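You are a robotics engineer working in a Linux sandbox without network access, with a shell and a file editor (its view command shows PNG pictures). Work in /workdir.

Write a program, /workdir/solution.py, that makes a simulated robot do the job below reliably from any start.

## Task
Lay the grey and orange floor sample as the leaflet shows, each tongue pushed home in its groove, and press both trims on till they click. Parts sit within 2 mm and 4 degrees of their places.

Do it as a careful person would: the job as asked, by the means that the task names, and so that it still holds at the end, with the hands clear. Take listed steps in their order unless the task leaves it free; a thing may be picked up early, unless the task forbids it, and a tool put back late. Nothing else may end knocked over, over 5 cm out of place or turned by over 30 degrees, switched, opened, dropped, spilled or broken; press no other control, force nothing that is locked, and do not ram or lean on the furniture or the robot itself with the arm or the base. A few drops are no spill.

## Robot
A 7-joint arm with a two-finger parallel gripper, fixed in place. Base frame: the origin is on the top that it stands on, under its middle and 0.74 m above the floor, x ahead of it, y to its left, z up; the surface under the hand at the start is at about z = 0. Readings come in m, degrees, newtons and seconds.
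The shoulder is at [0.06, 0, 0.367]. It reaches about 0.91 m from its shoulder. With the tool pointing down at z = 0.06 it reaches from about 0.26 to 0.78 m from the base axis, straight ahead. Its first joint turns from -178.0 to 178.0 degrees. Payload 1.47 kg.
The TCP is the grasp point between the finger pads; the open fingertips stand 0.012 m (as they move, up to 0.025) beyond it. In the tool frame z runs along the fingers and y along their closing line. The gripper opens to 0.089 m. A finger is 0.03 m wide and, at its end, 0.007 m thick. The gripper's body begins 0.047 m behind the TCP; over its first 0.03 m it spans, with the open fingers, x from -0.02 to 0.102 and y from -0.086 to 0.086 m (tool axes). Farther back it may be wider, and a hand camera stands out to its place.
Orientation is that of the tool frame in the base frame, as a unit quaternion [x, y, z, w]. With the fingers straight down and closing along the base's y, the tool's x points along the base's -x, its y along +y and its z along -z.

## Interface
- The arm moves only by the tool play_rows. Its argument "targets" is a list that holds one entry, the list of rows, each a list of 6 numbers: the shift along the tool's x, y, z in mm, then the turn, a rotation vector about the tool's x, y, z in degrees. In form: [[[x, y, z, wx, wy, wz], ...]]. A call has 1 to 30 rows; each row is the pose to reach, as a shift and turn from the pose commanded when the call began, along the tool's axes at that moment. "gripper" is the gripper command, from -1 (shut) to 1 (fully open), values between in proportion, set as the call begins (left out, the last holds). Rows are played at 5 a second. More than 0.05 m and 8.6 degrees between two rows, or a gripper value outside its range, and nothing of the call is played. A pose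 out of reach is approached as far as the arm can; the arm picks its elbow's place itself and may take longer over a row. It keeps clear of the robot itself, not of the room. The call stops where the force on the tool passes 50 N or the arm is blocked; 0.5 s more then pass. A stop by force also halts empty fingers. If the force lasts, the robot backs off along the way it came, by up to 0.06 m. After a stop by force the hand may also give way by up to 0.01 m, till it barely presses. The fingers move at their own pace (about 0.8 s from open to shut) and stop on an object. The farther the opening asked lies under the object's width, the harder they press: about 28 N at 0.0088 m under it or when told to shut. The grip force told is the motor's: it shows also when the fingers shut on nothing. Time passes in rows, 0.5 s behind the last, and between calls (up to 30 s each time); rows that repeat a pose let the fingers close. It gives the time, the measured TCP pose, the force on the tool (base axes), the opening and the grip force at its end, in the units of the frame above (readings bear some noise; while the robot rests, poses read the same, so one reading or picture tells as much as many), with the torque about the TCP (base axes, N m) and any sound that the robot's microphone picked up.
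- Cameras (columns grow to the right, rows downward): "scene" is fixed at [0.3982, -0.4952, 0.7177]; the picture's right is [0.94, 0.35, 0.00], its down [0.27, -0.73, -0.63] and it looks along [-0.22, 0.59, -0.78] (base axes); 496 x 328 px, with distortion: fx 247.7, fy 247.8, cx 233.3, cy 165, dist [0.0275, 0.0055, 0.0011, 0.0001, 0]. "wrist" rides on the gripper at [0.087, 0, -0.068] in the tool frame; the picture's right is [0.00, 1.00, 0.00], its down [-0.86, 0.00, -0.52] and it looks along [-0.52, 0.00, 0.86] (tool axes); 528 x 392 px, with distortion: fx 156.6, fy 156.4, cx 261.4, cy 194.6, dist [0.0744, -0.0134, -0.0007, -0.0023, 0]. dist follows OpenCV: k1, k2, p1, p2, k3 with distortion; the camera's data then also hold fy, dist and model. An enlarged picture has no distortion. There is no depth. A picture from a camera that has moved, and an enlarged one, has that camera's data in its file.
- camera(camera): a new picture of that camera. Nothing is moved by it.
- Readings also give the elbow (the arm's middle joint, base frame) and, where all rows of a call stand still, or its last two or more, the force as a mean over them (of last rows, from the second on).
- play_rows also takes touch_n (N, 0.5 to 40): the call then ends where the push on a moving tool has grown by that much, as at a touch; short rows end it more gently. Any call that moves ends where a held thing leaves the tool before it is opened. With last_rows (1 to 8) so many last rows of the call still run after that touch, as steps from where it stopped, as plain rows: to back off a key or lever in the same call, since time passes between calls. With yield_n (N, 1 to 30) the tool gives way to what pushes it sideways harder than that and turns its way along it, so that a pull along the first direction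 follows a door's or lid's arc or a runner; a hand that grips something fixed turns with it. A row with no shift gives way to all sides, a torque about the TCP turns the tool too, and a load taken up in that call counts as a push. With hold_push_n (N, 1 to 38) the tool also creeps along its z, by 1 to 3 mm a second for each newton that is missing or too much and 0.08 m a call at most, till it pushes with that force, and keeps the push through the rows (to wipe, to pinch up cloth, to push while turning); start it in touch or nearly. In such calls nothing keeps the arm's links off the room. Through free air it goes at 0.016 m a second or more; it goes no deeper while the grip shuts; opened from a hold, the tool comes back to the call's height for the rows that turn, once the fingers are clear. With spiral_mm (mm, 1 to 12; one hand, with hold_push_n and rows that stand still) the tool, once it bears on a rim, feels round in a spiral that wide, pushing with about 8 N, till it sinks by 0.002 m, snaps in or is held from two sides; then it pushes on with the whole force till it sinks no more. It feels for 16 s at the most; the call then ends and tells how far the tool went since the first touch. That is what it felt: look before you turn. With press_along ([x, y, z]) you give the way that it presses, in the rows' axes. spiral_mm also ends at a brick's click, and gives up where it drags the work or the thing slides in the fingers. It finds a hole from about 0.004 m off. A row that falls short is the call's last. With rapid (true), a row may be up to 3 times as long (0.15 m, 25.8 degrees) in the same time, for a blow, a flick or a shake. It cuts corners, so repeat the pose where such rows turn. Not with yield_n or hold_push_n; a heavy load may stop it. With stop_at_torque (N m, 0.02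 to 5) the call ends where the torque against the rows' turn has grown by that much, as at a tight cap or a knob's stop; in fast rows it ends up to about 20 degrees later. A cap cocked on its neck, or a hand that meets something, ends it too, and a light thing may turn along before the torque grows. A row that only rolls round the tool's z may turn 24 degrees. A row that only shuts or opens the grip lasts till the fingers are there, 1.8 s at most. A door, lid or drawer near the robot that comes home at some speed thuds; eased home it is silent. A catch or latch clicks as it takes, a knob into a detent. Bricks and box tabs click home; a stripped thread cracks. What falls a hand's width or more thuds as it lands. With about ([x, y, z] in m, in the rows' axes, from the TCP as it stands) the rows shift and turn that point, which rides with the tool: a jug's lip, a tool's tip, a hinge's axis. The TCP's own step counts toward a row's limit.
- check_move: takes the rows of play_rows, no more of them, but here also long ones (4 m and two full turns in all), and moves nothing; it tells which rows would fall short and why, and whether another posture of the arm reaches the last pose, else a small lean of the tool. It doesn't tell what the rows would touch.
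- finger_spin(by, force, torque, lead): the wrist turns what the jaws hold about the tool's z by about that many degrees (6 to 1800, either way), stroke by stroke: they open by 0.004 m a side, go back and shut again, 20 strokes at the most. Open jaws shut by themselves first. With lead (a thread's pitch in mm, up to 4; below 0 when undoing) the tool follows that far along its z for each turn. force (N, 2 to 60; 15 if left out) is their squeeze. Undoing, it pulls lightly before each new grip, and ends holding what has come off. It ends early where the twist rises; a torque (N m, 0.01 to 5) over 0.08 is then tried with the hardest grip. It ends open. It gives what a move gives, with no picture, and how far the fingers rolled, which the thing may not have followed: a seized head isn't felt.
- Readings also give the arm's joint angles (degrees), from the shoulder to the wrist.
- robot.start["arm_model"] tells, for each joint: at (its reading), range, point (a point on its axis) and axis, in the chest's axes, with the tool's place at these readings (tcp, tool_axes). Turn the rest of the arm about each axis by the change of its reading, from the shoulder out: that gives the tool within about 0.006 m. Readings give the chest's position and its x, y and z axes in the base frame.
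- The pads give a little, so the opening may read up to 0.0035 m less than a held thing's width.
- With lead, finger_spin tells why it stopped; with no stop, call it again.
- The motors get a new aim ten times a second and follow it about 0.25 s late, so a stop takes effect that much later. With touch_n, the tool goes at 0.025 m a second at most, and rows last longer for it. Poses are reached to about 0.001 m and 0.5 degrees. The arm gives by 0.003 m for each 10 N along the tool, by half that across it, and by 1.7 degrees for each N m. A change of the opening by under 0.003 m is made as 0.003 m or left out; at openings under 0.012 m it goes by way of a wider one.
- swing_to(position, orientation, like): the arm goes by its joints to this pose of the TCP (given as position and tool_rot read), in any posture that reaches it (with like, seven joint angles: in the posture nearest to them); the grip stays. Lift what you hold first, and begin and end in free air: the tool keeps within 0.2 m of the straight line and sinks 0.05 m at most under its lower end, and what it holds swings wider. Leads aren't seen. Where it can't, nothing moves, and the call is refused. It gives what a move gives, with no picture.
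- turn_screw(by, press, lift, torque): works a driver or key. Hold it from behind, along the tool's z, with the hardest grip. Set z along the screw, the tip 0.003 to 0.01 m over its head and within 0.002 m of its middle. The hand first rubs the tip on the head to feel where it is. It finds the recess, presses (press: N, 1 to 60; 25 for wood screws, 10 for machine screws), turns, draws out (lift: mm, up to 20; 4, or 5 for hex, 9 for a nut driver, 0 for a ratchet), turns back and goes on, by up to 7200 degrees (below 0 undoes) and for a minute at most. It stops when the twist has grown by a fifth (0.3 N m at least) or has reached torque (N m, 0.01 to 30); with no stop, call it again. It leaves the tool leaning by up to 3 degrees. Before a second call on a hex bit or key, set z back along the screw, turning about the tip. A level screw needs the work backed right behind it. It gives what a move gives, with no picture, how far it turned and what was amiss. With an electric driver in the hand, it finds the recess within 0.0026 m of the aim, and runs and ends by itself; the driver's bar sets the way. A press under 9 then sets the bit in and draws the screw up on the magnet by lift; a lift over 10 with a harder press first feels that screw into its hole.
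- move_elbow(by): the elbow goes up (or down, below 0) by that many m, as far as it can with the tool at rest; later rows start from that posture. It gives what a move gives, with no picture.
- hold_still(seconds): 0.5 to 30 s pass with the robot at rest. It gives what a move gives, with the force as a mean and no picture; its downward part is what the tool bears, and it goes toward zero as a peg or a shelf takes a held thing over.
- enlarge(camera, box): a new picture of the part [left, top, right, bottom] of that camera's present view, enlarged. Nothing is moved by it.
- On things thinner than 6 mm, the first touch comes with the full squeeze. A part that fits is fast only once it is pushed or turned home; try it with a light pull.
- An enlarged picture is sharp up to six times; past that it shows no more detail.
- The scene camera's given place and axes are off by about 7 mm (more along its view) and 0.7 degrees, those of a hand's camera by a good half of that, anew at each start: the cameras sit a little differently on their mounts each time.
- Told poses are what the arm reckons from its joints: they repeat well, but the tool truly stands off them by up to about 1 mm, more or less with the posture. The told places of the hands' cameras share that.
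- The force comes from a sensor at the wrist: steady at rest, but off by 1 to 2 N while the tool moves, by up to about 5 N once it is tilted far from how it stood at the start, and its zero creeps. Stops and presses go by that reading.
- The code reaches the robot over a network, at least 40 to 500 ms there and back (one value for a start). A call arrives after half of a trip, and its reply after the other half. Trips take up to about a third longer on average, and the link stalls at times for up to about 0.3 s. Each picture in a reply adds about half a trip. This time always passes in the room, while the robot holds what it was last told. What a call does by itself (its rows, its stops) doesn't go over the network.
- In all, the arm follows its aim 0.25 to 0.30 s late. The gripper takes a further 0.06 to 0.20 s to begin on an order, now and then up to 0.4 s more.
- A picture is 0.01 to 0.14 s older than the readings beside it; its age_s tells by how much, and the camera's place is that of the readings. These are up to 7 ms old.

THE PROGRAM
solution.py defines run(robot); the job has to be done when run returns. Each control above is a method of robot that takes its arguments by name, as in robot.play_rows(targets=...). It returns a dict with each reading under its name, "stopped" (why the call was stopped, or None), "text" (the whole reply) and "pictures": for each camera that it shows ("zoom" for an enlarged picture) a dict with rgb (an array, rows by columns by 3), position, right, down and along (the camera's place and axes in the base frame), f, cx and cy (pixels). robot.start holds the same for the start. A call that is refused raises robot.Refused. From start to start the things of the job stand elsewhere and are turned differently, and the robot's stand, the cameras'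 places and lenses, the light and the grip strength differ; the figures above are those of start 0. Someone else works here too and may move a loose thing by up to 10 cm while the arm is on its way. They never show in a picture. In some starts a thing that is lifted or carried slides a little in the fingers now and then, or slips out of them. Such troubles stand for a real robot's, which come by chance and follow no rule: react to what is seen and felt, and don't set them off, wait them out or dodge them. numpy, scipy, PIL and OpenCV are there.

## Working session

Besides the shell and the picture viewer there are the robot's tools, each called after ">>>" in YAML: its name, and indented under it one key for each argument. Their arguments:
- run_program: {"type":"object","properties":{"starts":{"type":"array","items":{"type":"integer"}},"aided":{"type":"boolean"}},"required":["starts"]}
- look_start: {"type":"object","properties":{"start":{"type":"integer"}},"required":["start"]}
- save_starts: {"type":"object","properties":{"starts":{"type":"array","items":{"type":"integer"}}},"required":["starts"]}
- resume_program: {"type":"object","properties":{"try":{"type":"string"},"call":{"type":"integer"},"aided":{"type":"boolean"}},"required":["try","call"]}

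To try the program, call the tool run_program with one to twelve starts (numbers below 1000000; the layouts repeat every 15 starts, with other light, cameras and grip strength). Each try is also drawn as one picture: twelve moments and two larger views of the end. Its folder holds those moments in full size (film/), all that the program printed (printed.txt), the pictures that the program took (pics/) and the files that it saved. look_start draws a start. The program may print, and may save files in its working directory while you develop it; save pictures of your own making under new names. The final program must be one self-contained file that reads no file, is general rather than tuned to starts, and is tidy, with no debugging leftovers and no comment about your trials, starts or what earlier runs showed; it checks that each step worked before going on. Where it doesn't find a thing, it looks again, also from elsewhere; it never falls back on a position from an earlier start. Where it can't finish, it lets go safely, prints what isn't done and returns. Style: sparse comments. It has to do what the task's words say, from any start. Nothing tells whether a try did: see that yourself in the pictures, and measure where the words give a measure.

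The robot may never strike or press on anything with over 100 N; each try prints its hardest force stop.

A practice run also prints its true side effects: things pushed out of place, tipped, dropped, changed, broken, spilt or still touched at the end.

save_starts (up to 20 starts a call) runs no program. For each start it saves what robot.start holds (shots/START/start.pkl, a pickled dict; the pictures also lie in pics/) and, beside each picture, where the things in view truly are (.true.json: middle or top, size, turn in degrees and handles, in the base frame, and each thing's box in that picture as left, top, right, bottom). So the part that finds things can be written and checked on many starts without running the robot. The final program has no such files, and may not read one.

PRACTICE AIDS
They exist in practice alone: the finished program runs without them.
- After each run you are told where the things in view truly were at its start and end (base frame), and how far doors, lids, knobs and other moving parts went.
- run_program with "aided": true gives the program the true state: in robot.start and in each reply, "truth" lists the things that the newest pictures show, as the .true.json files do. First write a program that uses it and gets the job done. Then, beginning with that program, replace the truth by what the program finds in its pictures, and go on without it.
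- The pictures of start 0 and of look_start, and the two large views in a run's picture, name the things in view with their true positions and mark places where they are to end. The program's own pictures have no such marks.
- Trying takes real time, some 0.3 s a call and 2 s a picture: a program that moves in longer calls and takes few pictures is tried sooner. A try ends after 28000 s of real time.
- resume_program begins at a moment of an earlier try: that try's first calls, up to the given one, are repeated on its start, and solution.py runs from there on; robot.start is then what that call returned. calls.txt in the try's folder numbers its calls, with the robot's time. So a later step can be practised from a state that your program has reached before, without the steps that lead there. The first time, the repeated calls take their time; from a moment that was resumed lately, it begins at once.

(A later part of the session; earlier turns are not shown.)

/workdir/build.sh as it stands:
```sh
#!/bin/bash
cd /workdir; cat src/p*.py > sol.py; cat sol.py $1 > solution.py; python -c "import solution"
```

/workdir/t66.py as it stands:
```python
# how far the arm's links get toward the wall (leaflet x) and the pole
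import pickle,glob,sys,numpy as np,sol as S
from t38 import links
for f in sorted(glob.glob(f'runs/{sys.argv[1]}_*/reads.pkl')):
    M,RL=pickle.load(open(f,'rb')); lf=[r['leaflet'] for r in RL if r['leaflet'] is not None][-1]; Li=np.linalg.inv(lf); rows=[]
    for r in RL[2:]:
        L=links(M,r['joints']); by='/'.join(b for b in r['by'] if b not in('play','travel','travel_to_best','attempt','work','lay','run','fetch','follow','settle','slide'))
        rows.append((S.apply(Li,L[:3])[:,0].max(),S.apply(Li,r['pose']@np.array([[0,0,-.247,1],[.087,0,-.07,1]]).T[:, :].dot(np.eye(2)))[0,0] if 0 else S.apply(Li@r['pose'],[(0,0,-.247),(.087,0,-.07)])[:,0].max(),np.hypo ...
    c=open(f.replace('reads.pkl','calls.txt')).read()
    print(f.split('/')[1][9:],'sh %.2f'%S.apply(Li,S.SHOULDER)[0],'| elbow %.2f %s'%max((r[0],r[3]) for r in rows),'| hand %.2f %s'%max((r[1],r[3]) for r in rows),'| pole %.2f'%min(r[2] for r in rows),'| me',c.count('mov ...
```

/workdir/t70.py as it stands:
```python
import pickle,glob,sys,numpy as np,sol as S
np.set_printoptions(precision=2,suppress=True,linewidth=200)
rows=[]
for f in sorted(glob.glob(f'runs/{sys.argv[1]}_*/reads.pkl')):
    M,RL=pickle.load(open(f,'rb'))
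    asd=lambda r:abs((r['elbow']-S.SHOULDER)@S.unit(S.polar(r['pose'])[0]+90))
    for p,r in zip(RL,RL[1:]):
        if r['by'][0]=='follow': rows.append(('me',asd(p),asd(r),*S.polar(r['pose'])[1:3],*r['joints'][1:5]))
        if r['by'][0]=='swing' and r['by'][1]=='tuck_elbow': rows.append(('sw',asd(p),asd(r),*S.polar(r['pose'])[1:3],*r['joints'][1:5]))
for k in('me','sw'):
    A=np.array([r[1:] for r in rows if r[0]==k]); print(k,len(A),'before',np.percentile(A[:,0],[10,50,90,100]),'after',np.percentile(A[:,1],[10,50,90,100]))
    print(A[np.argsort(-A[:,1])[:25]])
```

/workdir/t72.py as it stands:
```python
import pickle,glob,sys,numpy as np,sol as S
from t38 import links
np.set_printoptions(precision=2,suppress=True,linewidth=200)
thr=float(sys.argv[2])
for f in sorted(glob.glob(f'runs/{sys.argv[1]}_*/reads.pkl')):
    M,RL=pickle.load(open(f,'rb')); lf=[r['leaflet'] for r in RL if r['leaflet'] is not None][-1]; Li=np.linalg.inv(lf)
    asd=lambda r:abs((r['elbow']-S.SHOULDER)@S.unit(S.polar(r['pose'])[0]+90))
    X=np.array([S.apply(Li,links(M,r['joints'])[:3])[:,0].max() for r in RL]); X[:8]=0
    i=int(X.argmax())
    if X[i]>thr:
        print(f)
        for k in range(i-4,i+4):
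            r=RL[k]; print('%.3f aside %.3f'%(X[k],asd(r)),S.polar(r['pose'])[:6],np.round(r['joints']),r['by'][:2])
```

```bash
cd /workdir; python t66.py 051; grep "!!\|STOP" runs/051_*/log.txt | grep -v "is laid" | cut -c1-200; for d in runs/051_*; do echo $d $(grep -c '^go' $d/log.txt) $(grep -c unwind $d/log.txt) $(grep -c nofollow $d/log.txt); done; python t70.py 051 | head -6; python t72.py 051 0.495
```

```text
106 sh 0.36 | elbow 0.50 hover/go/_work | hand 0.41 hover/go/_work | pole 0.15 | me 6 sw 21
11 sh 0.30 | elbow 0.43 hover/go/_work | hand 0.45 go/_work | pole 0.09 | me 12 sw 24
13 sh 0.33 | elbow 0.45 survey/_work/_run_code | hand 0.51 hover/go/_work | pole 0.10 | me 7 sw 13
14 sh 0.28 | elbow 0.43 survey/_work | hand 0.45 go/_work | pole 0.10 | me 12 sw 29
221 sh 0.30 | elbow 0.46 hover/go/_work | hand 0.45 hover/go/_work | pole 0.09 | me 13 sw 28
7 sh 0.31 | elbow 0.40 hover/go/_work | hand 0.43 swing/tuck_elbow/hover/go/_work | pole 0.11 | me 4 sw 19
runs/051_start106/log.txt:!! laying stress: no way to reach the spot
runs/051_start106/log.txt:!! laying stress: no way to reach the spot
runs/051_start106 41 5 158
runs/051_start11 50 1 65
runs/051_start13 44 0 27
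runs/051_start14 52 5 117
runs/051_start221 53 1 78
runs/051_start7 44 0 34
me 54 before [0.06 0.07 0.09 0.23] after [0.02 0.05 0.06 0.08]
[[  0.1    0.08   0.32   0.27 -28.6   30.1  152.7  -13.4 ]
 [  0.09   0.08   0.34   0.3  -27.1   32.7  143.8    2.  ]
 [  0.09   0.07   0.32   0.25 -24.8   31.2  154.8  -11.8 ]
 [  0.09   0.07   0.33   0.27 -26.9   28.   150.9    1.4 ]
 [  0.09   0.07   0.33   0.28 -27.    27.6  149.1   -0.5 ]
runs/051_start106/reads.pkl
0.462 aside 0.002 [  75.03    0.36    0.31 -134.81   -0.22   14.84] [ 74. -20.   0. 139. -11.  72. 138.] ['play', 'settle']
0.483 aside 0.003 [  73.75    0.32    0.26 -121.27   -0.06   10.69] [ 74. -25.  -2. 151. -12.  59. 127.] ['play', 'follow']
0.499 aside 0.014 [  72.34    0.28    0.21 -105.98   -0.11    6.38] [ 77. -28.  -7. 163. -13.  47. 114.] ['play', 'follow']
0.498 aside 0.014 [  72.26    0.28    0.21 -106.77   -0.06    6.38] [ 77. -28.  -7. 163. -13.  47. 114.] ['play', 'settle']
0.502 aside 0.023 [ 71.14   0.24   0.16 -92.46   0.04   2.09] [ 79. -28. -12. 173. -13.  35. 101.] ['play', 'follow']
0.501 aside 0.023 [ 70.78   0.24   0.16 -92.23   0.05   2.09] [ 79. -28. -12. 174. -13.  35. 101.] ['play', 'settle']
0.496 aside 0.030 [ 70.62   0.22   0.14 -85.8    0.03   0.23] [ 81. -27. -16. 178. -16.  29.  95.] ['play', 'follow']
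0.496 aside 0.032 [ 70.04   0.22   0.14 -84.75  -0.37  -0.18] [ 81. -27. -17. 178. -15.  29.  94.] ['play', 'settle']
```

```bash
cd /workdir && ./build.sh && cmp sol.py solution.py && awk 'length>120' solution.py | wc -l && wc -l solution.py && python -m pyflakes solution.py 2>&1 | head; cat meas.py; cp solution.py best_sol_052.py
```

```text
0
1410 solution.py
python3.13: No module named pyflakes
import sys, numpy as np
from sol import steps
K={'O':'orange','G':'grey','L':'long','S':'short'}
OFF=np.array([-1.5,1.5])*float(sys.argv[2]); allr=[]
for line in open(sys.argv[1]):
    if not line.strip(): continue
    name,b,*ps=[p.split() for p in line.split(';')]
    bx,by,ba=map(float,b); parts=[(K[p[0]],*map(float,p[1:])) for p in ps]
    best=None
    for a in np.arange(ba-.5,ba+.51,.1):
        c,s=np.cos(np.radians(a)),np.sin(np.radians(a)); R=np.array([[c,-s],[s,c]]); res=[];turns=[];used=set()
        for kind,P in steps():
            block=kind in('orange','grey')
            w=np.array([bx,by])+R@(1000*P[:2,3]+OFF*block)
            i=min((i for i,p in enumerate(parts) if p[0]==kind),key=lambda i:np.hypot(*(w-parts[i][1:3])))
            used.add(i); res.append(R.T@(parts[i][1:3]-w))
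            per=360 if block else 180
            turns.append(abs((parts[i][3]-a+per/2)%per-per/2))
        e=np.linalg.norm(res,axis=1)
        r=((e**2).sum(),e.max(),max(turns),len(used),res)
        best=r if best is None or r[0]<best[0] else best
    allr.append(best[4])
    print(name[0],'worst offset %.1f mm, worst turn %.1f deg, parts %d'%best[1:4])
print('mean residual per part (board axes, mm)'); print(np.round(np.mean(allr,axis=0),1).T)
```

>>> run_program:
  starts: [222,223,224,225,226,227,228,229,230,231,232,236]

```text
start 222: the program ran to its end; ended at 1319 s after 918 calls; force stops 0; side effects: none; picture: runs/052_start222/film.png
truly, at the start (base frame, m): sample board middle [0.324, 0.279, 0.017], turned -94.0 degrees; orange floor block middle [0.239, 0.052, 0.011], turned -90.0 degrees; orange floor block middle [0.282, -0.065, 0.011], turned 5.0 degrees; grey floor block middle [0.239, 0.632, 0.011], turned -90.0 degrees; grey floor block middle [0.239, 0.532, 0.011], turned -90.0 degrees; orange floor block middle [0.332, 0.048, 0.011], turned 180.0 degrees; orange floor block middle [0.371, -0.042, 0.011], turned -25.0 degrees; grey floor block middle [0.328, 0.632, 0.011], turned 0.0 degrees; grey floor block middle [0.332, 0.532, 0.011], turned -90.0 degrees; orange floor block middle [0.425, 0.048, 0.011], turned 180.0 degrees; long edge trim middle [0.4, 0.58, 0.011], turned -90.0 degrees; short edge trim middle [0.452, 0.58, 0.011], turned 0.0 degrees; trim tray middle [0.33, 0.58, 0.006], turned -90.0 degrees
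truly, at the end (base frame, m): sample board middle [0.325, 0.28, 0.017], turned -94.0 degrees; orange floor block middle [0.4, 0.346, 0.027], turned -94.0 degrees; orange floor block middle [0.396, 0.292, 0.027], turned -94.0 degrees; grey floor block middle [0.346, 0.349, 0.027], turned -94.0 degrees; grey floor block middle [0.289, 0.299, 0.027], turned -94.0 degrees; orange floor block middle [0.343, 0.295, 0.027], turned -94.0 degrees; orange floor block middle [0.339, 0.241, 0.027], turned -94.0 degrees; grey floor block middle [0.393, 0.238, 0.027], turned -94.0 degrees; grey floor block middle [0.292, 0.353, 0.027], turned -94.0 degrees; orange floor block middle [0.285, 0.245, 0.027], turned -94.0 degrees; long edge trim middle [0.247, 0.3, 0.027], turned -94.0 degrees; short edge trim middle [0.346, 0.199, 0.027], turned -94.0 degrees; floor sample leaflet middle [0.6, 0.29, 0.133], turned -90.0 degrees; block tray middle [0.33, 0.0, 0.006], turned -90.0 degrees; trim tray middle [0.33, 0.58, 0.006], turned -90.0 degrees
laying the orange block: stopped in row 6: the held thing left the tool; the commanded pose is now the measured one
The floor sample is laid and both trims have clicked on.

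start 223: the program ran to its end; ended at 1095 s after 956 calls; force stops 0; side effects: none; picture: runs/052_start223/film.png
truly, at the start (base frame, m): sample board middle [0.379, -0.294, 0.017], turned 178.0 degrees; orange floor block middle [0.152, -0.189, 0.011], turned 180.0 degrees; orange floor block middle [0.052, -0.185, 0.011], turned -90.0 degrees; grey floor block middle [0.732, -0.189, 0.011], turned 180.0 degrees; grey floor block middle [0.632, -0.189, 0.011], turned 180.0 degrees; orange floor block middle [0.148, -0.282, 0.011], turned 90.0 degrees; orange floor block middle [0.055, -0.37, 0.011], turned -109.0 degrees; grey floor block middle [0.732, -0.278, 0.011], turned -90.0 degrees; grey floor block middle [0.632, -0.282, 0.011], turned 180.0 degrees; orange floor block middle [0.148, -0.375, 0.011], turned 90.0 degrees; long edge trim middle [0.68, -0.35, 0.011], turned -180.0 degrees; short edge trim middle [0.68, -0.402, 0.011], turned -90.0 degrees; teal t-shirt middle [-0.039, -0.569, 0.035], its own corners (two of the hem, then the upper outer ends) [[-0.099, -0.593, 0.001], [-0.048, -0.546, 0.001], [0.067, -0.58, 0.001], [-0.014, -0.608, 0.001]], the middle of its top edge [-0.023, -0.59, 0.077], 17% lying open; block tray middle [0.1, -0.28, 0.006], turned 180.0 degrees; floor sample leaflet middle [0.39, -0.55, 0.133], turned -180.0 degrees
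truly, at the end (base frame, m): sample board middle [0.379, -0.295, 0.017], turned 178.0 degrees; orange floor block middle [0.393, -0.366, 0.027], turned 178.0 degrees; orange floor block middle [0.447, -0.368, 0.027], turned 178.0 degrees; grey floor block middle [0.339, -0.364, 0.027], turned 178.0 degrees; grey floor block middle [0.45, -0.314, 0.027], turned 178.0 degrees; orange floor block middle [0.396, -0.312, 0.027], turned 178.0 degrees; orange floor block middle [0.341, -0.31, 0.027], turned 178.0 degrees; grey floor block middle [0.398, -0.258, 0.027], turned 178.0 degrees; grey floor block middle [0.452, -0.26, 0.027], turned 178.0 degrees; orange floor block middle [0.343, -0.256, 0.027], turned 178.0 degrees; long edge trim middle [0.397, -0.216, 0.027], turned 178.0 degrees; short edge trim middle [0.299, -0.318, 0.027], turned 178.0 degrees; floor sample leaflet middle [0.39, -0.55, 0.133], turned -180.0 degrees; block tray middle [0.1, -0.28, 0.006], turned 180.0 degrees; trim tray middle [0.68, -0.28, 0.006], turned 180.0 degrees
laying the grey block: stopped in row 5: the held thing left the tool; the commanded pose is now the measured one
laying the grey block: the arm fell short of its goal
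laying the grey block: the arm fell short of its goal
The floor sample is laid and both trims have clicked on.

start 224: the program ran to its end; ended at 988 s after 875 calls; force stops 0; side effects: none; picture: runs/052_start224/film.png
truly, at the start (base frame, m): sample board middle [0.327, -0.251, 0.017], turned 88.0 degrees; orange floor block middle [0.102, -0.239, 0.011], turned 180.0 degrees; orange floor block middle [0.002, -0.235, 0.011], turned -90.0 degrees; grey floor block middle [0.687, -0.226, 0.011], turned 179.0 degrees; grey floor block middle [0.587, -0.225, 0.011], turned 179.0 degrees; orange floor block middle [0.098, -0.332, 0.011], turned 90.0 degrees; orange floor block middle [0.01, -0.445, 0.011], turned 60.0 degrees; grey floor block middle [0.7, -0.304, 0.011], turned 12.0 degrees; grey floor block middle [0.585, -0.318, 0.011], turned 179.0 degrees; orange floor block middle [0.098, -0.425, 0.011], turned 90.0 degrees; long edge trim middle [0.633, -0.386, 0.011], turned 179.0 degrees; short edge trim middle [0.632, -0.438, 0.011], turned -91.0 degrees; block tray middle [0.05, -0.33, 0.006], turned 180.0 degrees; teal t-shirt middle [-0.089, -0.619, 0.035], its own corners (two of the hem, then the upper outer ends) [[-0.149, -0.643, 0.001], [-0.098, -0.596, 0.001], [0.017, -0.63, 0.001], [-0.064, -0.658, 0.001]], the middle of its top edge [-0.073, -0.64, 0.077], 17% lying open; floor sample leaflet middle [0.34, -0.6, 0.133], turned -180.0 degrees
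truly, at the end (base frame, m): sample board middle [0.327, -0.251, 0.017], turned 88.0 degrees; orange floor block middle [0.254, -0.32, 0.027], turned 88.0 degrees; orange floor block middle [0.256, -0.266, 0.027], turned 88.0 degrees; grey floor block middle [0.308, -0.321, 0.027], turned 88.0 degrees; grey floor block middle [0.364, -0.269, 0.027], turned 88.0 degrees; orange floor block middle [0.31, -0.267, 0.027], turned 88.0 degrees; orange floor block middle [0.365, -0.215, 0.027], turned 88.0 degrees; grey floor block middle [0.257, -0.212, 0.027], turned 88.0 degrees; grey floor block middle [0.362, -0.323, 0.027], turned 88.0 degrees; orange floor block middle [0.311, -0.213, 0.027], turned 88.0 degrees; long edge trim middle [0.406, -0.268, 0.027], turned 88.0 degrees; short edge trim middle [0.303, -0.171, 0.027], turned -92.0 degrees; block tray middle [0.05, -0.33, 0.006], turned -180.0 degrees; trim tray middle [0.634, -0.316, 0.006], turned 179.0 degrees; floor sample leaflet middle [0.34, -0.6, 0.133], turned -180.0 degrees
laying the short trim: stopped in row 6: the held thing left the tool; the commanded pose is now the measured one
The floor sample is laid and both trims have clicked on.

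start 225: the program ran to its end; ended at 1381 s after 917 calls; force stops 0; side effects: none; picture: runs/052_start225/film.png
truly, at the start (base frame, m): sample board middle [0.398, 0.088, 0.017], turned 48.0 degrees; orange floor block middle [0.241, -0.097, 0.011], turned -135.0 degrees; orange floor block middle [0.168, -0.165, 0.011], turned -45.0 degrees; grey floor block middle [0.651, 0.314, 0.011], turned -135.0 degrees; grey floor block middle [0.58, 0.243, 0.011], turned -135.0 degrees; orange floor block middle [0.304, -0.165, 0.011], turned 135.0 degrees; orange floor block middle [0.299, -0.33, 0.011], turned 23.0 degrees; grey floor block middle [0.714, 0.25, 0.011], turned -45.0 degrees; grey floor block middle [0.646, 0.177, 0.011], turned -135.0 degrees; orange floor block middle [0.37, -0.231, 0.011], turned 135.0 degrees; long edge trim middle [0.728, 0.163, 0.011], turned -135.0 degrees; short edge trim middle [0.765, 0.126, 0.011], turned -45.0 degrees; trim tray middle [0.679, 0.212, 0.006], turned -135.0 degrees
truly, at the end (base frame, m): sample board middle [0.398, 0.088, 0.017], turned 48.0 degrees; orange floor block middle [0.334, 0.123, 0.027], turned 48.0 degrees; orange floor block middle [0.298, 0.083, 0.027], turned 48.0 degrees; grey floor block middle [0.338, 0.047, 0.027], turned 48.0 degrees; grey floor block middle [0.414, 0.051, 0.027], turned 48.0 degrees; orange floor block middle [0.374, 0.087, 0.027], turned 48.0 degrees; orange floor block middle [0.45, 0.091, 0.027], turned 48.0 degrees; grey floor block middle [0.37, 0.164, 0.027], turned 48.0 degrees; grey floor block middle [0.379, 0.011, 0.027], turned 48.0 degrees; orange floor block middle [0.41, 0.127, 0.027], turned 48.0 degrees; long edge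 trim middle [0.447, 0.025, 0.027], turned -132.0 degrees; short edge trim middle [0.431, 0.165, 0.027], turned -132.0 degrees; block tray middle [0.269, -0.198, 0.006], turned -135.0 degrees; trim tray middle [0.679, 0.212, 0.006], turned -135.0 degrees; floor sample leaflet middle [0.669, -0.183, 0.133], turned -135.0 degrees
The floor sample is laid and both trims have clicked on.

start 226: the program ran to its end; ended at 1231 s after 1066 calls; force stops 0; side effects: none; picture: runs/052_start226/film.png
truly, at the start (base frame, m): sample board middle [0.276, 0.337, 0.017], turned -80.0 degrees; orange floor block middle [0.189, 0.102, 0.011], turned -90.0 degrees; orange floor block middle [0.185, 0.002, 0.011], turned 0.0 degrees; grey floor block middle [0.189, 0.682, 0.011], turned -90.0 degrees; grey floor block middle [0.189, 0.582, 0.011], turned -90.0 degrees; orange floor block middle [0.282, 0.098, 0.011], turned 180.0 degrees; orange floor block middle [0.35, 0.004, 0.011], turned -149.0 degrees; grey floor block middle [0.286, 0.708, 0.011], turned -32.0 degrees; grey floor block middle [0.282, 0.582, 0.011], turned -90.0 degrees; orange floor block middle [0.375, 0.098, 0.011], turned 180.0 degrees; long edge trim middle [0.35, 0.63, 0.011], turned -90.0 degrees; short edge trim middle [0.402, 0.63, 0.011], turned 0.0 degrees; teal t-shirt middle [0.569, -0.089, 0.035], its own corners (two of the hem, then the upper outer ends) [[0.593, -0.149, 0.001], [0.546, -0.098, 0.001], [0.58, 0.017, 0.001], [0.608, -0.064, 0.001]], the middle of its top edge [0.59, -0.073, 0.077], 17% lying open; block tray middle [0.28, 0.05, 0.006], turned -90.0 degrees; floor sample leaflet middle [0.555, 0.356, 0.133], turned -91.0 degrees
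truly, at the end (base frame, m): sample board middle [0.276, 0.337, 0.017], turned -80.0 degrees; orange floor block middle [0.334, 0.419, 0.027], turned -80.0 degrees; orange floor block middle [0.29, 0.357, 0.027], turned -80.0 degrees; grey floor block middle [0.281, 0.41, 0.027], turned -80.0 degrees; grey floor block middle [0.236, 0.348, 0.027], turned -80.0 degrees; orange floor block middle [0.343, 0.366, 0.027], turned -80.0 degrees; orange floor block middle [0.299, 0.303, 0.027], turned -80.0 degrees; grey floor block middle [0.352, 0.312, 0.027], turned -80.0 degrees; grey floor block middle [0.227, 0.401, 0.027], turned -80.0 degrees; orange floor block middle [0.245, 0.295, 0.027], turned -80.0 degrees; long edge trim middle [0.196, 0.339, 0.027], turned -80.0 degrees; short edge trim middle [0.315, 0.264, 0.027], turned -81.0 degrees; floor sample leaflet middle [0.555, 0.356, 0.133], turned -91.0 degrees; block tray middle [0.28, 0.05, 0.006], turned -90.0 degrees; trim tray middle [0.28, 0.63, 0.006], turned -90.0 degrees
truly, parts that move: polisher switch turns from -24 (shut) to 24 (open) degrees: -24 at the start, -24 to -24 on the way, -24 at the end
laying the orange block: stopped in row 6: the held thing left the tool; the commanded pose is now the measured one
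laying the orange block: stopped in row 3: the arm was blocked (forearm on something outside); the commanded pose is now the measured one
laying the orange block: stopped in row 7: the held thing left the tool; the commanded pose is now the measured one
The floor sample is laid and both trims have clicked on.

start 227: the program ran to its end; ended at 1355 s after 892 calls; force stops 0; side effects: none; picture: runs/052_start227/film.png
truly, at the start (base frame, m): sample board middle [0.508, 0.01, 0.017], turned -133.0 degrees; orange floor block middle [0.276, -0.061, 0.011], turned -135.0 degrees; orange floor block middle [0.242, -0.188, 0.011], turned 94.0 degrees; grey floor block middle [0.686, 0.349, 0.011], turned -135.0 degrees; grey floor block middle [0.615, 0.278, 0.011], turned -135.0 degrees; orange floor block middle [0.339, -0.13, 0.011], turned 135.0 degrees; orange floor block middle [0.294, -0.264, 0.011], turned -28.0 degrees; grey floor block middle [0.774, 0.307, 0.011], turned -67.0 degrees; grey floor block middle [0.681, 0.212, 0.011], turned -135.0 degrees; orange floor block middle [0.405, -0.195, 0.011], turned 135.0 degrees; long edge trim middle [0.764, 0.198, 0.011], turned -135.0 degrees; short edge trim middle [0.8, 0.162, 0.011], turned -45.0 degrees; block tray middle [0.304, -0.163, 0.006], turned -135.0 degrees
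truly, at the end (base frame, m): sample board middle [0.508, 0.01, 0.017], turned -133.0 degrees; orange floor block middle [0.609, 0.014, 0.027], turned -133.0 degrees; orange floor block middle [0.572, -0.026, 0.027], turned -133.0 degrees; grey floor block middle [0.569, 0.051, 0.027], turned -133.0 degrees; grey floor block middle [0.493, 0.048, 0.027], turned -133.0 degrees; orange floor block middle [0.532, 0.011, 0.027], turned -133.0 degrees; orange floor block middle [0.495, -0.028, 0.027], turned -133.0 degrees; grey floor block middle [0.535, -0.065, 0.027], turned -133.0 degrees; grey floor block middle [0.53, 0.088, 0.027], turned -133.0 degrees; orange floor block middle [0.456, 0.009, 0.027], turned -133.0 degrees; long edge trim middle [0.461, 0.075, 0.027], turned -133.0 degrees; short edge trim middle [0.474, -0.065, 0.027], turned -133.0 degrees; floor sample leaflet middle [0.688, -0.156, 0.133], turned -135.0 degrees; block tray middle [0.304, -0.163, 0.006], turned -135.0 degrees; trim tray middle [0.714, 0.248, 0.006], turned -135.0 degrees
The floor sample is laid and both trims have clicked on.

start 228: the program ran to its end; ended at 1386 s after 929 calls; force stops 0; side effects: none; picture: runs/052_start228/film.png
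truly, at the start (base frame, m): sample board middle [0.549, 0.031, 0.017], turned 40.0 degrees; orange floor block middle [0.714, 0.203, 0.011], turned 45.0 degrees; orange floor block middle [0.787, 0.271, 0.011], turned 135.0 degrees; grey floor block middle [0.313, -0.225, 0.011], turned 46.0 degrees; grey floor block middle [0.383, -0.153, 0.011], turned 46.0 degrees; orange floor block middle [0.651, 0.271, 0.011], turned -45.0 degrees; orange floor block middle [0.648, 0.397, 0.011], turned 175.0 degrees; grey floor block middle [0.249, -0.163, 0.011], turned 136.0 degrees; grey floor block middle [0.317, -0.089, 0.011], turned 46.0 degrees; orange floor block middle [0.585, 0.337, 0.011], turned -45.0 degrees; long edge trim middle [0.234, -0.076, 0.011], turned 46.0 degrees; short edge trim middle [0.197, -0.039, 0.011], turned 136.0 degrees; floor sample leaflet middle [0.29, 0.29, 0.133], turned 45.0 degrees; teal t-shirt middle [0.58, 0.606, 0.035], its own corners (two of the hem, then the upper outer ends) [[0.605, 0.666, 0.001], [0.602, 0.597, 0.001], [0.497, 0.539, 0.001], [0.535, 0.617, 0.001]], the middle of its top edge [0.553, 0.611, 0.077], 17% lying open
truly, at the end (base frame, m): sample board middle [0.549, 0.031, 0.017], turned 40.0 degrees; orange floor block middle [0.525, 0.033, 0.027], turned 40.0 degrees; orange floor block middle [0.449, 0.04, 0.027], turned 40.0 degrees; grey floor block middle [0.518, -0.043, 0.027], turned 40.0 degrees; grey floor block middle [0.559, -0.009, 0.027], turned 40.0 degrees; orange floor block middle [0.566, 0.067, 0.027], turned 40.0 degrees; orange floor block middle [0.49, 0.075, 0.027], turned 40.0 degrees; grey floor block middle [0.532, 0.109, 0.027], turned 40.0 degrees; grey floor block middle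 [0.483, -0.001, 0.027], turned 40.0 degrees; orange floor block middle [0.601, 0.026, 0.027], turned 40.0 degrees; long edge trim middle [0.587, -0.04, 0.027], turned 40.0 degrees; short edge trim middle [0.592, 0.102, 0.027], turned 40.0 degrees; trim tray middle [0.284, -0.124, 0.006], turned 46.0 degrees; floor sample leaflet middle [0.29, 0.29, 0.133], turned 45.0 degrees; block tray middle [0.686, 0.304, 0.006], turned 45.0 degrees
laying the grey block: the part is no longer where it was
The floor sample is laid and both trims have clicked on.

start 229: the program ran to its end; ended at 1000 s after 834 calls; force stops 0; side effects: none; picture: runs/052_start229/film.png
truly, at the start (base frame, m): sample board middle [0.388, -0.278, 0.017], turned -105.0 degrees; orange floor block middle [0.152, -0.239, 0.011], turned 180.0 degrees; orange floor block middle [0.02, -0.436, 0.011], turned 171.0 degrees; grey floor block middle [0.735, -0.23, 0.011], turned 180.0 degrees; grey floor block middle [0.635, -0.229, 0.011], turned 180.0 degrees; orange floor block middle [0.148, -0.332, 0.011], turned 90.0 degrees; orange floor block middle [0.052, -0.332, 0.011], turned 180.0 degrees; grey floor block middle [0.718, -0.311, 0.011], turned 175.0 degrees; grey floor block middle [0.634, -0.322, 0.011], turned 180.0 degrees; orange floor block middle [0.148, -0.425, 0.011], turned 90.0 degrees; long edge trim middle [0.682, -0.391, 0.011], turned 180.0 degrees; short edge trim middle [0.682, -0.443, 0.011], turned -90.0 degrees; floor sample leaflet middle [0.367, -0.603, 0.133], turned -180.0 degrees; block tray middle [0.1, -0.33, 0.006], turned 180.0 degrees
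truly, at the end (base frame, m): sample board middle [0.388, -0.278, 0.017], turned -105.0 degrees; orange floor block middle [0.475, -0.228, 0.027], turned -105.0 degrees; orange floor block middle [0.342, -0.304, 0.027], turned -105.0 degrees; grey floor block middle [0.423, -0.213, 0.027], turned -105.0 degrees; grey floor block middle [0.356, -0.252, 0.027], turned -105.0 degrees; orange floor block middle [0.409, -0.266, 0.027], turned -105.0 degrees; orange floor block middle [0.461, -0.28, 0.027], turned -105.0 degrees; grey floor block middle [0.447, -0.332, 0.027], turned -105.0 degrees; grey floor block middle [0.37, -0.199, 0.027], turned -105.0 degrees; orange floor block middle [0.394, -0.318, 0.027], turned -105.0 degrees; long edge trim middle [0.315, -0.243, 0.027], turned 75.0 degrees; short edge trim middle [0.393, -0.361, 0.027], turned -105.0 degrees; floor sample leaflet middle [0.367, -0.603, 0.133], turned -180.0 degrees; trim tray middle [0.683, -0.321, 0.006], turned 180.0 degrees; block tray middle [0.1, -0.33, 0.006], turned -180.0 degrees
The floor sample is laid and both trims have clicked on.

start 230: the program ran to its end; ended at 1035 s after 890 calls; force stops 0; side effects: none; picture: runs/052_start230/film.png
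truly, at the start (base frame, m): sample board middle [0.387, -0.3, 0.017], turned 179.0 degrees; orange floor block middle [0.152, -0.189, 0.011], turned 180.0 degrees; orange floor block middle [0.042, -0.253, 0.011], turned 7.0 degrees; grey floor block middle [0.732, -0.189, 0.011], turned 180.0 degrees; grey floor block middle [0.632, -0.189, 0.011], turned 180.0 degrees; orange floor block middle [0.148, -0.282, 0.011], turned 90.0 degrees; orange floor block middle [0.027, -0.338, 0.011], turned 115.0 degrees; grey floor block middle [0.749, -0.281, 0.011], turned -144.0 degrees; grey floor block middle [0.632, -0.282, 0.011], turned 180.0 degrees; orange floor block middle [0.148, -0.375, 0.011], turned 90.0 degrees; long edge trim middle [0.68, -0.35, 0.011], turned 180.0 degrees; short edge trim middle [0.68, -0.402, 0.011], turned -90.0 degrees
truly, at the end (base frame, m): sample board middle [0.387, -0.301, 0.017], turned 179.0 degrees; orange floor block middle [0.457, -0.372, 0.027], turned 179.0 degrees; orange floor block middle [0.403, -0.372, 0.027], turned 179.0 degrees; grey floor block middle [0.458, -0.318, 0.027], turned 179.0 degrees; grey floor block middle [0.404, -0.263, 0.027], turned 179.0 degrees; orange floor block middle [0.404, -0.318, 0.027], turned 179.0 degrees; orange floor block middle [0.349, -0.317, 0.027], turned 179.0 degrees; grey floor block middle [0.349, -0.371, 0.027], turned 179.0 degrees; grey floor block middle [0.458, -0.264, 0.027], turned 179.0 degrees; orange floor block middle [0.35, -0.263, 0.027], turned 179.0 degrees; long edge trim middle [0.403, -0.222, 0.027], turned 179.0 degrees; short edge trim middle [0.308, -0.327, 0.027], turned 179.0 degrees; floor sample leaflet middle [0.374, -0.55, 0.133], turned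 180.0 degrees; block tray middle [0.1, -0.28, 0.006], turned 180.0 degrees; trim tray middle [0.68, -0.28, 0.006], turned 180.0 degrees
The floor sample is laid and both trims have clicked on.

start 231: the program ran to its end; ended at 1043 s after 828 calls; force stops 0; side effects: none; picture: runs/052_start231/film.png
truly, at the start (base frame, m): sample board middle [0.371, -0.345, 0.017], turned -175.0 degrees; orange floor block middle [0.152, -0.239, 0.011], turned 180.0 degrees; orange floor block middle [0.052, -0.235, 0.011], turned -90.0 degrees; grey floor block middle [0.732, -0.239, 0.011], turned 180.0 degrees; grey floor block middle [0.632, -0.239, 0.011], turned 180.0 degrees; orange floor block middle [0.148, -0.332, 0.011], turned 90.0 degrees; orange floor block middle [0.067, -0.364, 0.011], turned 102.0 degrees; grey floor block middle [0.714, -0.322, 0.011], turned -54.0 degrees; grey floor block middle [0.632, -0.332, 0.011], turned 180.0 degrees; orange floor block middle [0.148, -0.425, 0.011], turned 90.0 degrees; long edge trim middle [0.68, -0.4, 0.011], turned 180.0 degrees; short edge trim middle [0.68, -0.452, 0.011], turned -90.0 degrees; block tray middle [0.1, -0.33, 0.006], turned 180.0 degrees
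truly, at the end (base frame, m): sample board middle [0.371, -0.345, 0.017], turned -175.0 degrees; orange floor block middle [0.394, -0.414, 0.027], turned -175.0 degrees; orange floor block middle [0.448, -0.41, 0.027], turned -175.0 degrees; grey floor block middle [0.444, -0.356, 0.027], turned -175.0 degrees; grey floor block middle [0.385, -0.306, 0.027], turned -175.0 degrees; orange floor block middle [0.39, -0.36, 0.027], turned -175.0 degrees; orange floor block middle [0.336, -0.365, 0.027], turned -175.0 degrees; grey floor block middle [0.34, -0.419, 0.027], turned -175.0 degrees; grey floor block middle [0.439, -0.302, 0.027], turned -175.0 degrees; orange floor block middle [0.331, -0.311, 0.027], turned -175.0 degrees; long edge trim middle [0.38, -0.265, 0.027], turned -175.0 degrees; short edge trim middle [0.295, -0.378, 0.027], turned -175.0 degrees; floor sample leaflet middle [0.39, -0.6, 0.133], turned 180.0 degrees; block tray middle [0.1, -0.33, 0.006], turned 180.0 degrees; trim tray middle [0.68, -0.33, 0.006], turned 180.0 degrees
The floor sample is laid and both trims have clicked on.

start 232: the program ran to its end; ended at 1030 s after 904 calls; force stops 0; side effects: none; picture: runs/052_start232/film.png
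truly, at the start (base frame, m): sample board middle [0.382, -0.248, 0.017], turned 4.0 degrees; orange floor block middle [0.152, -0.189, 0.011], turned 180.0 degrees; orange floor block middle [0.052, -0.185, 0.011], turned -90.0 degrees; grey floor block middle [0.732, -0.189, 0.011], turned 180.0 degrees; grey floor block middle [0.632, -0.189, 0.011], turned 180.0 degrees; orange floor block middle [0.148, -0.282, 0.011], turned 90.0 degrees; orange floor block middle [0.016, -0.35, 0.011], turned 130.0 degrees; grey floor block middle [0.732, -0.278, 0.011], turned -90.0 degrees; grey floor block middle [0.632, -0.282, 0.011], turned 180.0 degrees; orange floor block middle [0.148, -0.375, 0.011], turned 90.0 degrees; long edge trim middle [0.68, -0.35, 0.011], turned 180.0 degrees; short edge trim middle [0.68, -0.402, 0.011], turned -90.0 degrees; block tray middle [0.1, -0.28, 0.006], turned 180.0 degrees; floor sample leaflet middle [0.367, -0.555, 0.133], turned -180.0 degrees; teal t-shirt middle [-0.039, -0.569, 0.035], its own corners (two of the hem, then the upper outer ends) [[-0.099, -0.593, 0.001], [-0.048, -0.546, 0.001], [0.067, -0.58, 0.001], [-0.015, -0.608, 0.001]], the middle of its top edge [-0.023, -0.59, 0.077], 17% lying open
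truly, at the end (base frame, m): sample board middle [0.382, -0.248, 0.017], turned 4.0 degrees; orange floor block middle [0.361, -0.178, 0.027], turned 4.0 degrees; orange floor block middle [0.307, -0.182, 0.027], turned 4.0 degrees; grey floor block middle [0.31, -0.236, 0.027], turned 4.0 degrees; grey floor block middle [0.367, -0.286, 0.027], turned 4.0 degrees; orange floor block middle [0.364, -0.232, 0.027], turned 4.0 degrees; orange floor block middle [0.418, -0.229, 0.027], turned 4.0 degrees; grey floor block middle [0.415, -0.175, 0.027], turned 4.0 degrees; grey floor block middle [0.314, -0.29, 0.027], turned 4.0 degrees; orange floor block middle [0.421, -0.283, 0.027], turned 4.0 degrees; long edge trim middle [0.372, -0.328, 0.027], turned -177.0 degrees; short edge trim middle [0.459, -0.216, 0.027], turned -176.0 degrees; floor sample leaflet middle [0.367, -0.555, 0.133], turned -180.0 degrees; block tray middle [0.099, -0.28, 0.006], turned 180.0 degrees; trim tray middle [0.68, -0.28, 0.006], turned 180.0 degrees
The floor sample is laid and both trims have clicked on.

start 236: the program ran to its end; ended at 926 s after 813 calls; force stops 0; side effects: none; picture: runs/052_start236/film.png
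truly, at the start (base frame, m): sample board middle [0.383, -0.349, 0.017], turned -173.0 degrees; orange floor block middle [0.152, -0.239, 0.011], turned 180.0 degrees; orange floor block middle [0.061, -0.426, 0.011], turned -132.0 degrees; grey floor block middle [0.732, -0.239, 0.011], turned 180.0 degrees; grey floor block middle [0.632, -0.239, 0.011], turned 180.0 degrees; orange floor block middle [0.148, -0.332, 0.011], turned 90.0 degrees; orange floor block middle [0.052, -0.332, 0.011], turned 180.0 degrees; grey floor block middle [0.732, -0.328, 0.011], turned -90.0 degrees; grey floor block middle [0.632, -0.332, 0.011], turned 180.0 degrees; orange floor block middle [0.148, -0.425, 0.011], turned 90.0 degrees; long edge trim middle [0.68, -0.4, 0.011], turned -180.0 degrees; short edge trim middle [0.68, -0.452, 0.011], turned -90.0 degrees; block tray middle [0.1, -0.33, 0.006], turned 180.0 degrees; floor sample leaflet middle [0.356, -0.6, 0.133], turned 179.0 degrees
truly, at the end (base frame, m): sample board middle [0.383, -0.349, 0.017], turned -173.0 degrees; orange floor block middle [0.462, -0.411, 0.027], turned -173.0 degrees; orange floor block middle [0.348, -0.37, 0.027], turned -173.0 degrees; grey floor block middle [0.456, -0.357, 0.027], turned -173.0 degrees; grey floor block middle [0.396, -0.31, 0.027], turned -173.0 degrees; orange floor block middle [0.402, -0.364, 0.027], turned -173.0 degrees; orange floor block middle [0.408, -0.417, 0.027], turned -173.0 degrees; grey floor block middle [0.355, -0.423, 0.027], turned -173.0 degrees; grey floor block middle [0.449, -0.304, 0.027], turned -173.0 degrees; orange floor block middle [0.342, -0.316, 0.027], turned -173.0 degrees; long edge trim middle [0.389, -0.269, 0.027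], turned -173.0 degrees; short edge trim middle [0.308, -0.385, 0.027], turned -173.0 degrees; floor sample leaflet middle [0.356, -0.6, 0.133], turned 179.0 degrees; block tray middle [0.1, -0.33, 0.006], turned 180.0 degrees; trim tray middle [0.68, -0.33, 0.006], turned -180.0 degrees
The floor sample is laid and both trims have clicked on.
```

```bash
cd /workdir && cat > end052.txt <<'EOF'
222;325 280 -94;O 400 346 -94;O 396 292 -94;G 346 349 -94;G 289 299 -94;O 343 295 -94;O 339 241 -94;G 393 238 -94;G 292 353 -94;O 285 245 -94;L 247 300 -94;S 346 199 -94
223;379 -295 178;O 393 -366 178;O 447 -368 178;G 339 -364 178;G 450 -314 178;O 396 -312 178;O 341 -310 178;G 398 -258 178;G 452 -260 178;O 343 -256 178;L 397 -216 178;S 299 -318 178
224;327 -251 88;O 254 -320 88;O 256 -266 88;G 308 -321 88;G 364 -269 88;O 310 -267 88;O 365 -215 88;G 257 -212 88;G 362 -323 88;O 311 -213 88;L 406 -268 88;S 303 -171 -92
225;398 88 48;O 334 123 48;O 298 83 48;G 338 47 48;G 414 51 48;O 374 87 48;O 450 91 48;G 370 164 48;G 379 11 48;O 410 127 48;L 447 25 -132;S 431 165 -132
226;276 337 -80;O 334 419 -80;O 290 357 -80;G 281 410 -80;G 236 348 -80;O 343 366 -80;O 299 303 -80;G 352 312 -80;G 227 401 -80;O 245 295 -80;L 196 339 -80;S 315 264 -81
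227;508 10 -133;O 609 14 -133;O 572 -26 -133;G 569 51 -133;G 493 48 -133;O 532 11 -133;O 495 -28 -133;G 535 -65 -133;G 530 88 -133;O 456 9 -133;L 461 75 -133;S 474 -65 -133
228;549 31 40;O 525 33 40;O 449 40 40;G 518 -43 40;G 559 -9 40;O 566 67 40;O 490 75 40;G 532 109 40;G 483 -1 40;O 601 26 40;L 587 -40 40;S 592 102 40
229;388 -278 -105;O 475 -228 -105;O 342 -304 -105;G 423 -213 -105;G 356 -252 -105;O 409 -266 -105;O 461 -280 -105;G 447 -332 -105;G 370 -199 -105;O 394 -318 -105;L 315 -243 75;S 393 -361 -105
230;387 -301 179;O 457 -372 179;O 403 -372 179;G 458 -318 179;G 404 -263 179;O 404 -318 179;O 349 -317 179;G 349 -371 179;G 458 -264 179;O 350 -263 179;L 403 -222 179;S 308 -327 179
231;371 -345 -175;O 394 -414 -175;O 448 -410 -175;G 444 -356 -175;G 385 -306 -175;O 390 -360 -175;O 336 -365 -175;G 340 -419 -175;G 439 -302 -175;O 331 -311 -175;L 380 -265 -175;S 295 -378 -175
232;382 -248 4;O 361 -178 4;O 307 -182 4;G 310 -236 4;G 367 -286 4;O 364 -232 4;O 418 -229 4;G 415 -175 4;G 314 -290 4;O 421 -283 4;L 372 -328 -177;S 459 -216 -176
236;383 -349 -173;O 462 -411 -173;O 348 -370 -173;G 456 -357 -173;G 396 -310 -173;O 402 -364 -173;O 408 -417 -173;G 355 -423 -173;G 449 -304 -173;O 342 -316 -173;L 389 -269 -173;S 308 -385 -173
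EOF
python meas.py end052.txt 1; awk '{printf "%s:%s:%s ", $1,int($2),substr($4,1,2)}' runs/052_start226/calls.txt | sed 's/:pl//g' | cut -c1-5200
```

```text
222 worst offset 1.2 mm, worst turn 0.2 deg, parts 11
223 worst offset 1.2 mm, worst turn 0.2 deg, parts 11
224 worst offset 1.0 mm, worst turn 0.3 deg, parts 11
225 worst offset 1.2 mm, worst turn 0.1 deg, parts 11
226 worst offset 1.2 mm, worst turn 0.5 deg, parts 11
227 worst offset 1.5 mm, worst turn 0.1 deg, parts 11
228 worst offset 1.5 mm, worst turn 0.4 deg, parts 11
229 worst offset 1.4 mm, worst turn 0.1 deg, parts 11
230 worst offset 0.7 mm, worst turn 0.5 deg, parts 11
231 worst offset 1.4 mm, worst turn 0.2 deg, parts 11
232 worst offset 1.0 mm, worst turn 0.6 deg, parts 11
236 worst offset 1.1 mm, worst turn 0.3 deg, parts 11
mean residual per part (board axes, mm)
[[-0.5 -0.5 -0.4 -0.7 -0.6 -0.4 -0.5 -0.7 -0.5  0.3 -0.1]
 [ 0.3  0.3  0.3  0.3  0.4  0.2  0.   0.1  0.2 -0.4 -0.6]]
1:1 2:1:en 3:4:en 4:7:ch 5:8:mo 6:9 7:11 8:12 9:13 10:14 11:15 12:16 13:16:en 14:16:en 15:17:ch 16:18 17:19 18:20 19:22 20:23 21:24 22:24:en 23:24:ch 24:25 25:26 26:27 27:28 28:30 29:31 30:32 31:32:en 32:34:ch 33:35 34:36 35:37 36:38 37:39 38:40:sw 39:40:en 40:41:ch 41:42 42:43 43:44 44:45 45:45:en 46:45:ch 47:47 48:48 49:49 50:50 51:51 52:51:en 53:52:ch 54:53 55:54 56:55 57:55:en 58:55:ch 59:57 60:58 61:59 62:60 63:60:en 64:60:ch 65:62 66:62 67:64 68:65 69:66:sw 70:66:en 71:67:ch 72:68 73:70 74:71 75:72 76:73 77:74 78:75 79:77 80:77 81:79 82:79 83:81:sw 84:81:en 85:86:ch 86:88 87:89 88:90 89:91 90:91:en 91:91:en 92:92:ch 93:92:ch 94:92:ch 95:93 96:94 97:96 98:96 99:98 100:99 101:100 102:104:sw 103:104:ch 104:106 105:107 106:108 107:109 108:111 109:111 110:113 111:114 112:115 113:116 114:116:en 115:118 116:118 117:121 118:123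 119:125 120:126 121:126:ch 122:127 123:129 124:130 125:131 126:133 127:133 128:135 129:136 130:137 131:138 132:139 133:141 134:142 135:143 136:144 137:146 138:147 139:148 140:149:mo 141:151 142:152 143:153 144:154 145:155 146:155:en 147:160:ch 148:162 149:163 150:163:en 151:168:ch 152:168:ch 153:168:ch 154:168:ch 155:168:ch 156:168:ch 157:169:ch 158:169:ch 159:169:ch 160:169:ch 161:170 162:171 163:173 164:174 165:175 166:176 167:177 168:179 169:182 170:184:mo 171:186 172:187:mo 173:190 174:191:sw 175:192:sw 176:193:sw 177:194:sw 178:194:ch 179:195:mo 180:196:sw 181:197:sw 182:198:sw 183:198:sw 184:200 185:201 186:202:mo 187:202:sw 188:203:sw 189:204:sw 190:205:sw 191:207 192:209:mo 193:210 194:211 195:212:mo 196:213 197:214 198:215:mo 199:217 200:218 201:219 202:220 203:222 204:223 205:224 206:225 207:226 208:227 209:231:sw 210:231:ch 211:233 212:233 213:235 214:236 215:237 216:238 217:239 218:240 219:241:mo 220:243:sw 221:244 222:245 223:246 224:246:en 225:246:en 226:246:ch 227:248 228:249 229:250 230:251 231:252 232:254 233:254 234:256 235:257 236:258 237:260 238:260:en 239:261 240:264 241:266 242:268 243:269 244:269:ch 245:272 246:273 247:273:en 248:273:en 249:275 250:279 251:280 252:281 253:281:ch 254:283 255:284 256:286 257:289 258:291 259:291:ch 260:292 261:293 262:295 263:295 264:297 265:298 266:299 267:301 268:303 269:305 270:305:ch 271:306 272:307 273:308 274:309 275:311 276:312 277:313 278:313 279:315 280:318 281:319 282:321 283:321:ch 284:322 285:323 286:324 287:326:sw 288:326:en 289:326:en 290:327:ch 291:328 292:329 293:330 294:331 295:333 296:333 297:334 298:334:en 299:335:en 300:335:ch 301:336 302:338 303:339 304:340 305:341 306:342 307:342:en 308:344 309:347 310:348 311:350 312:351 313:351:ch 314:355 315:356 316:356:en 317:356:en 318:357 319:358 320:361 321:363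 322:364 323:365 324:365:ch 325:367 326:367 327:370 328:373 329:375 330:376 331:376:ch 332:378 333:378 334:380 335:381 336:382 337:383 338:384 339:385 340:387 341:389 342:391 343:391:ch 344:392 345:394 346:395 347:396 348:397 349:398 350:400 351:402 352:404 353:404:ch 354:405 355:406 356:407 357:408 358:408:en 359:408:en 360:409:ch 361:410 362:412 363:412 364:414 365:415 366:415:en 367:419:ch 368:421 369:422 370:423 371:424 372:424:en 373:424:en 374:424:ch 375:426 376:427 377:428 378:429 379:431 380:431:en 381:432 382:435 383:437 384:439 385:440 386:440:ch 387:444 388:444 389:444:en 390:445:en 391:446 392:447 393:450 394:452 395:453 396:454 397:454:ch 398:456 399:456 400:458 401:459 402:459 403:460 404:462 405:466 406:467 407:467:ch 408:469 409:470 410:471 411:472 412:473 413:474 414:476 415:479 416:481 417:482 418:482:ch 419:484 420:485 421:486 422:487 423:488 424:489 425:491 426:493 427:495 428:495:ch 429:496 430:498 431:499 432:499 433:500 434:500:en 435:501:en 436:501:ch 437:502 438:504 439:505 440:506 441:507 442:508 443:509:sw 444:509:en 445:510:en 446:510:ch 447:511 448:512 449:513 450:515 451:515:en 452:517 453:518 454:521 455:522 456:524 457:524:ch 458:527 459:528 460:528:en 461:529:en 462:530 463:533 464:534 465:536 466:536:ch 467:537 468:538 469:540 470:543 471:545 472:545:ch 473:546 474:547 475:549 476:550 477:551 478:552 479:553 480:555 481:557 482:559 483:559:ch 484:560 485:561 486:563 487:564 488:565 489:566 490:567 491:569 492:571 493:572 494:572:ch 495:574 496:575 497:576 498:576:en 499:576:en 500:576:ch 501:578 502:579 503:580 504:581 505:582 506:584:sw 507:584:en 508:584:en 509:584:ch 510:586 511:587 512:588 513:589 514:591 515:591:en 516:593 517:595 518:597 519:599 520:600 521:600:ch 522:602 523:603 524:603:ch 525:604 526:605 527:607 528:607 529:609 530:610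 531:610:en 532:615:ch 533:616 534:618 535:619:mo 536:620:sw 537:621 538:622 539:623 540:624 541:624:en 542:624:en 543:625:ch 544:625:ch 545:625:ch 546:626 547:627 548:629 549:630 550:631 551:632 552:636:sw 553:636:ch 554:638 555:638 556:640 557:641 558:642 559:643 560:644 561:645 562:647 563:647 564:649 565:650 566:650:en 567:652 568:652 569:655 570:657 571:659 572:659:ch 573:663 574:664 575:664:en 576:664:en 577:665 578:666 579:669 580:671 581:672 582:673 583:673:ch 584:674 585:676 586:676 587:678 588:679 589:680 590:681 591:682 592:683 593:685 594:685 595:687 596:688 597:689 598:690 599:691 600:692 601:694 602:697 603:699 604:699:ch 605:700 606:701 607:702 608:704 609:705 610:705 611:708 612:710 613:712 614:712:ch 615:713 616:715 617:71
```

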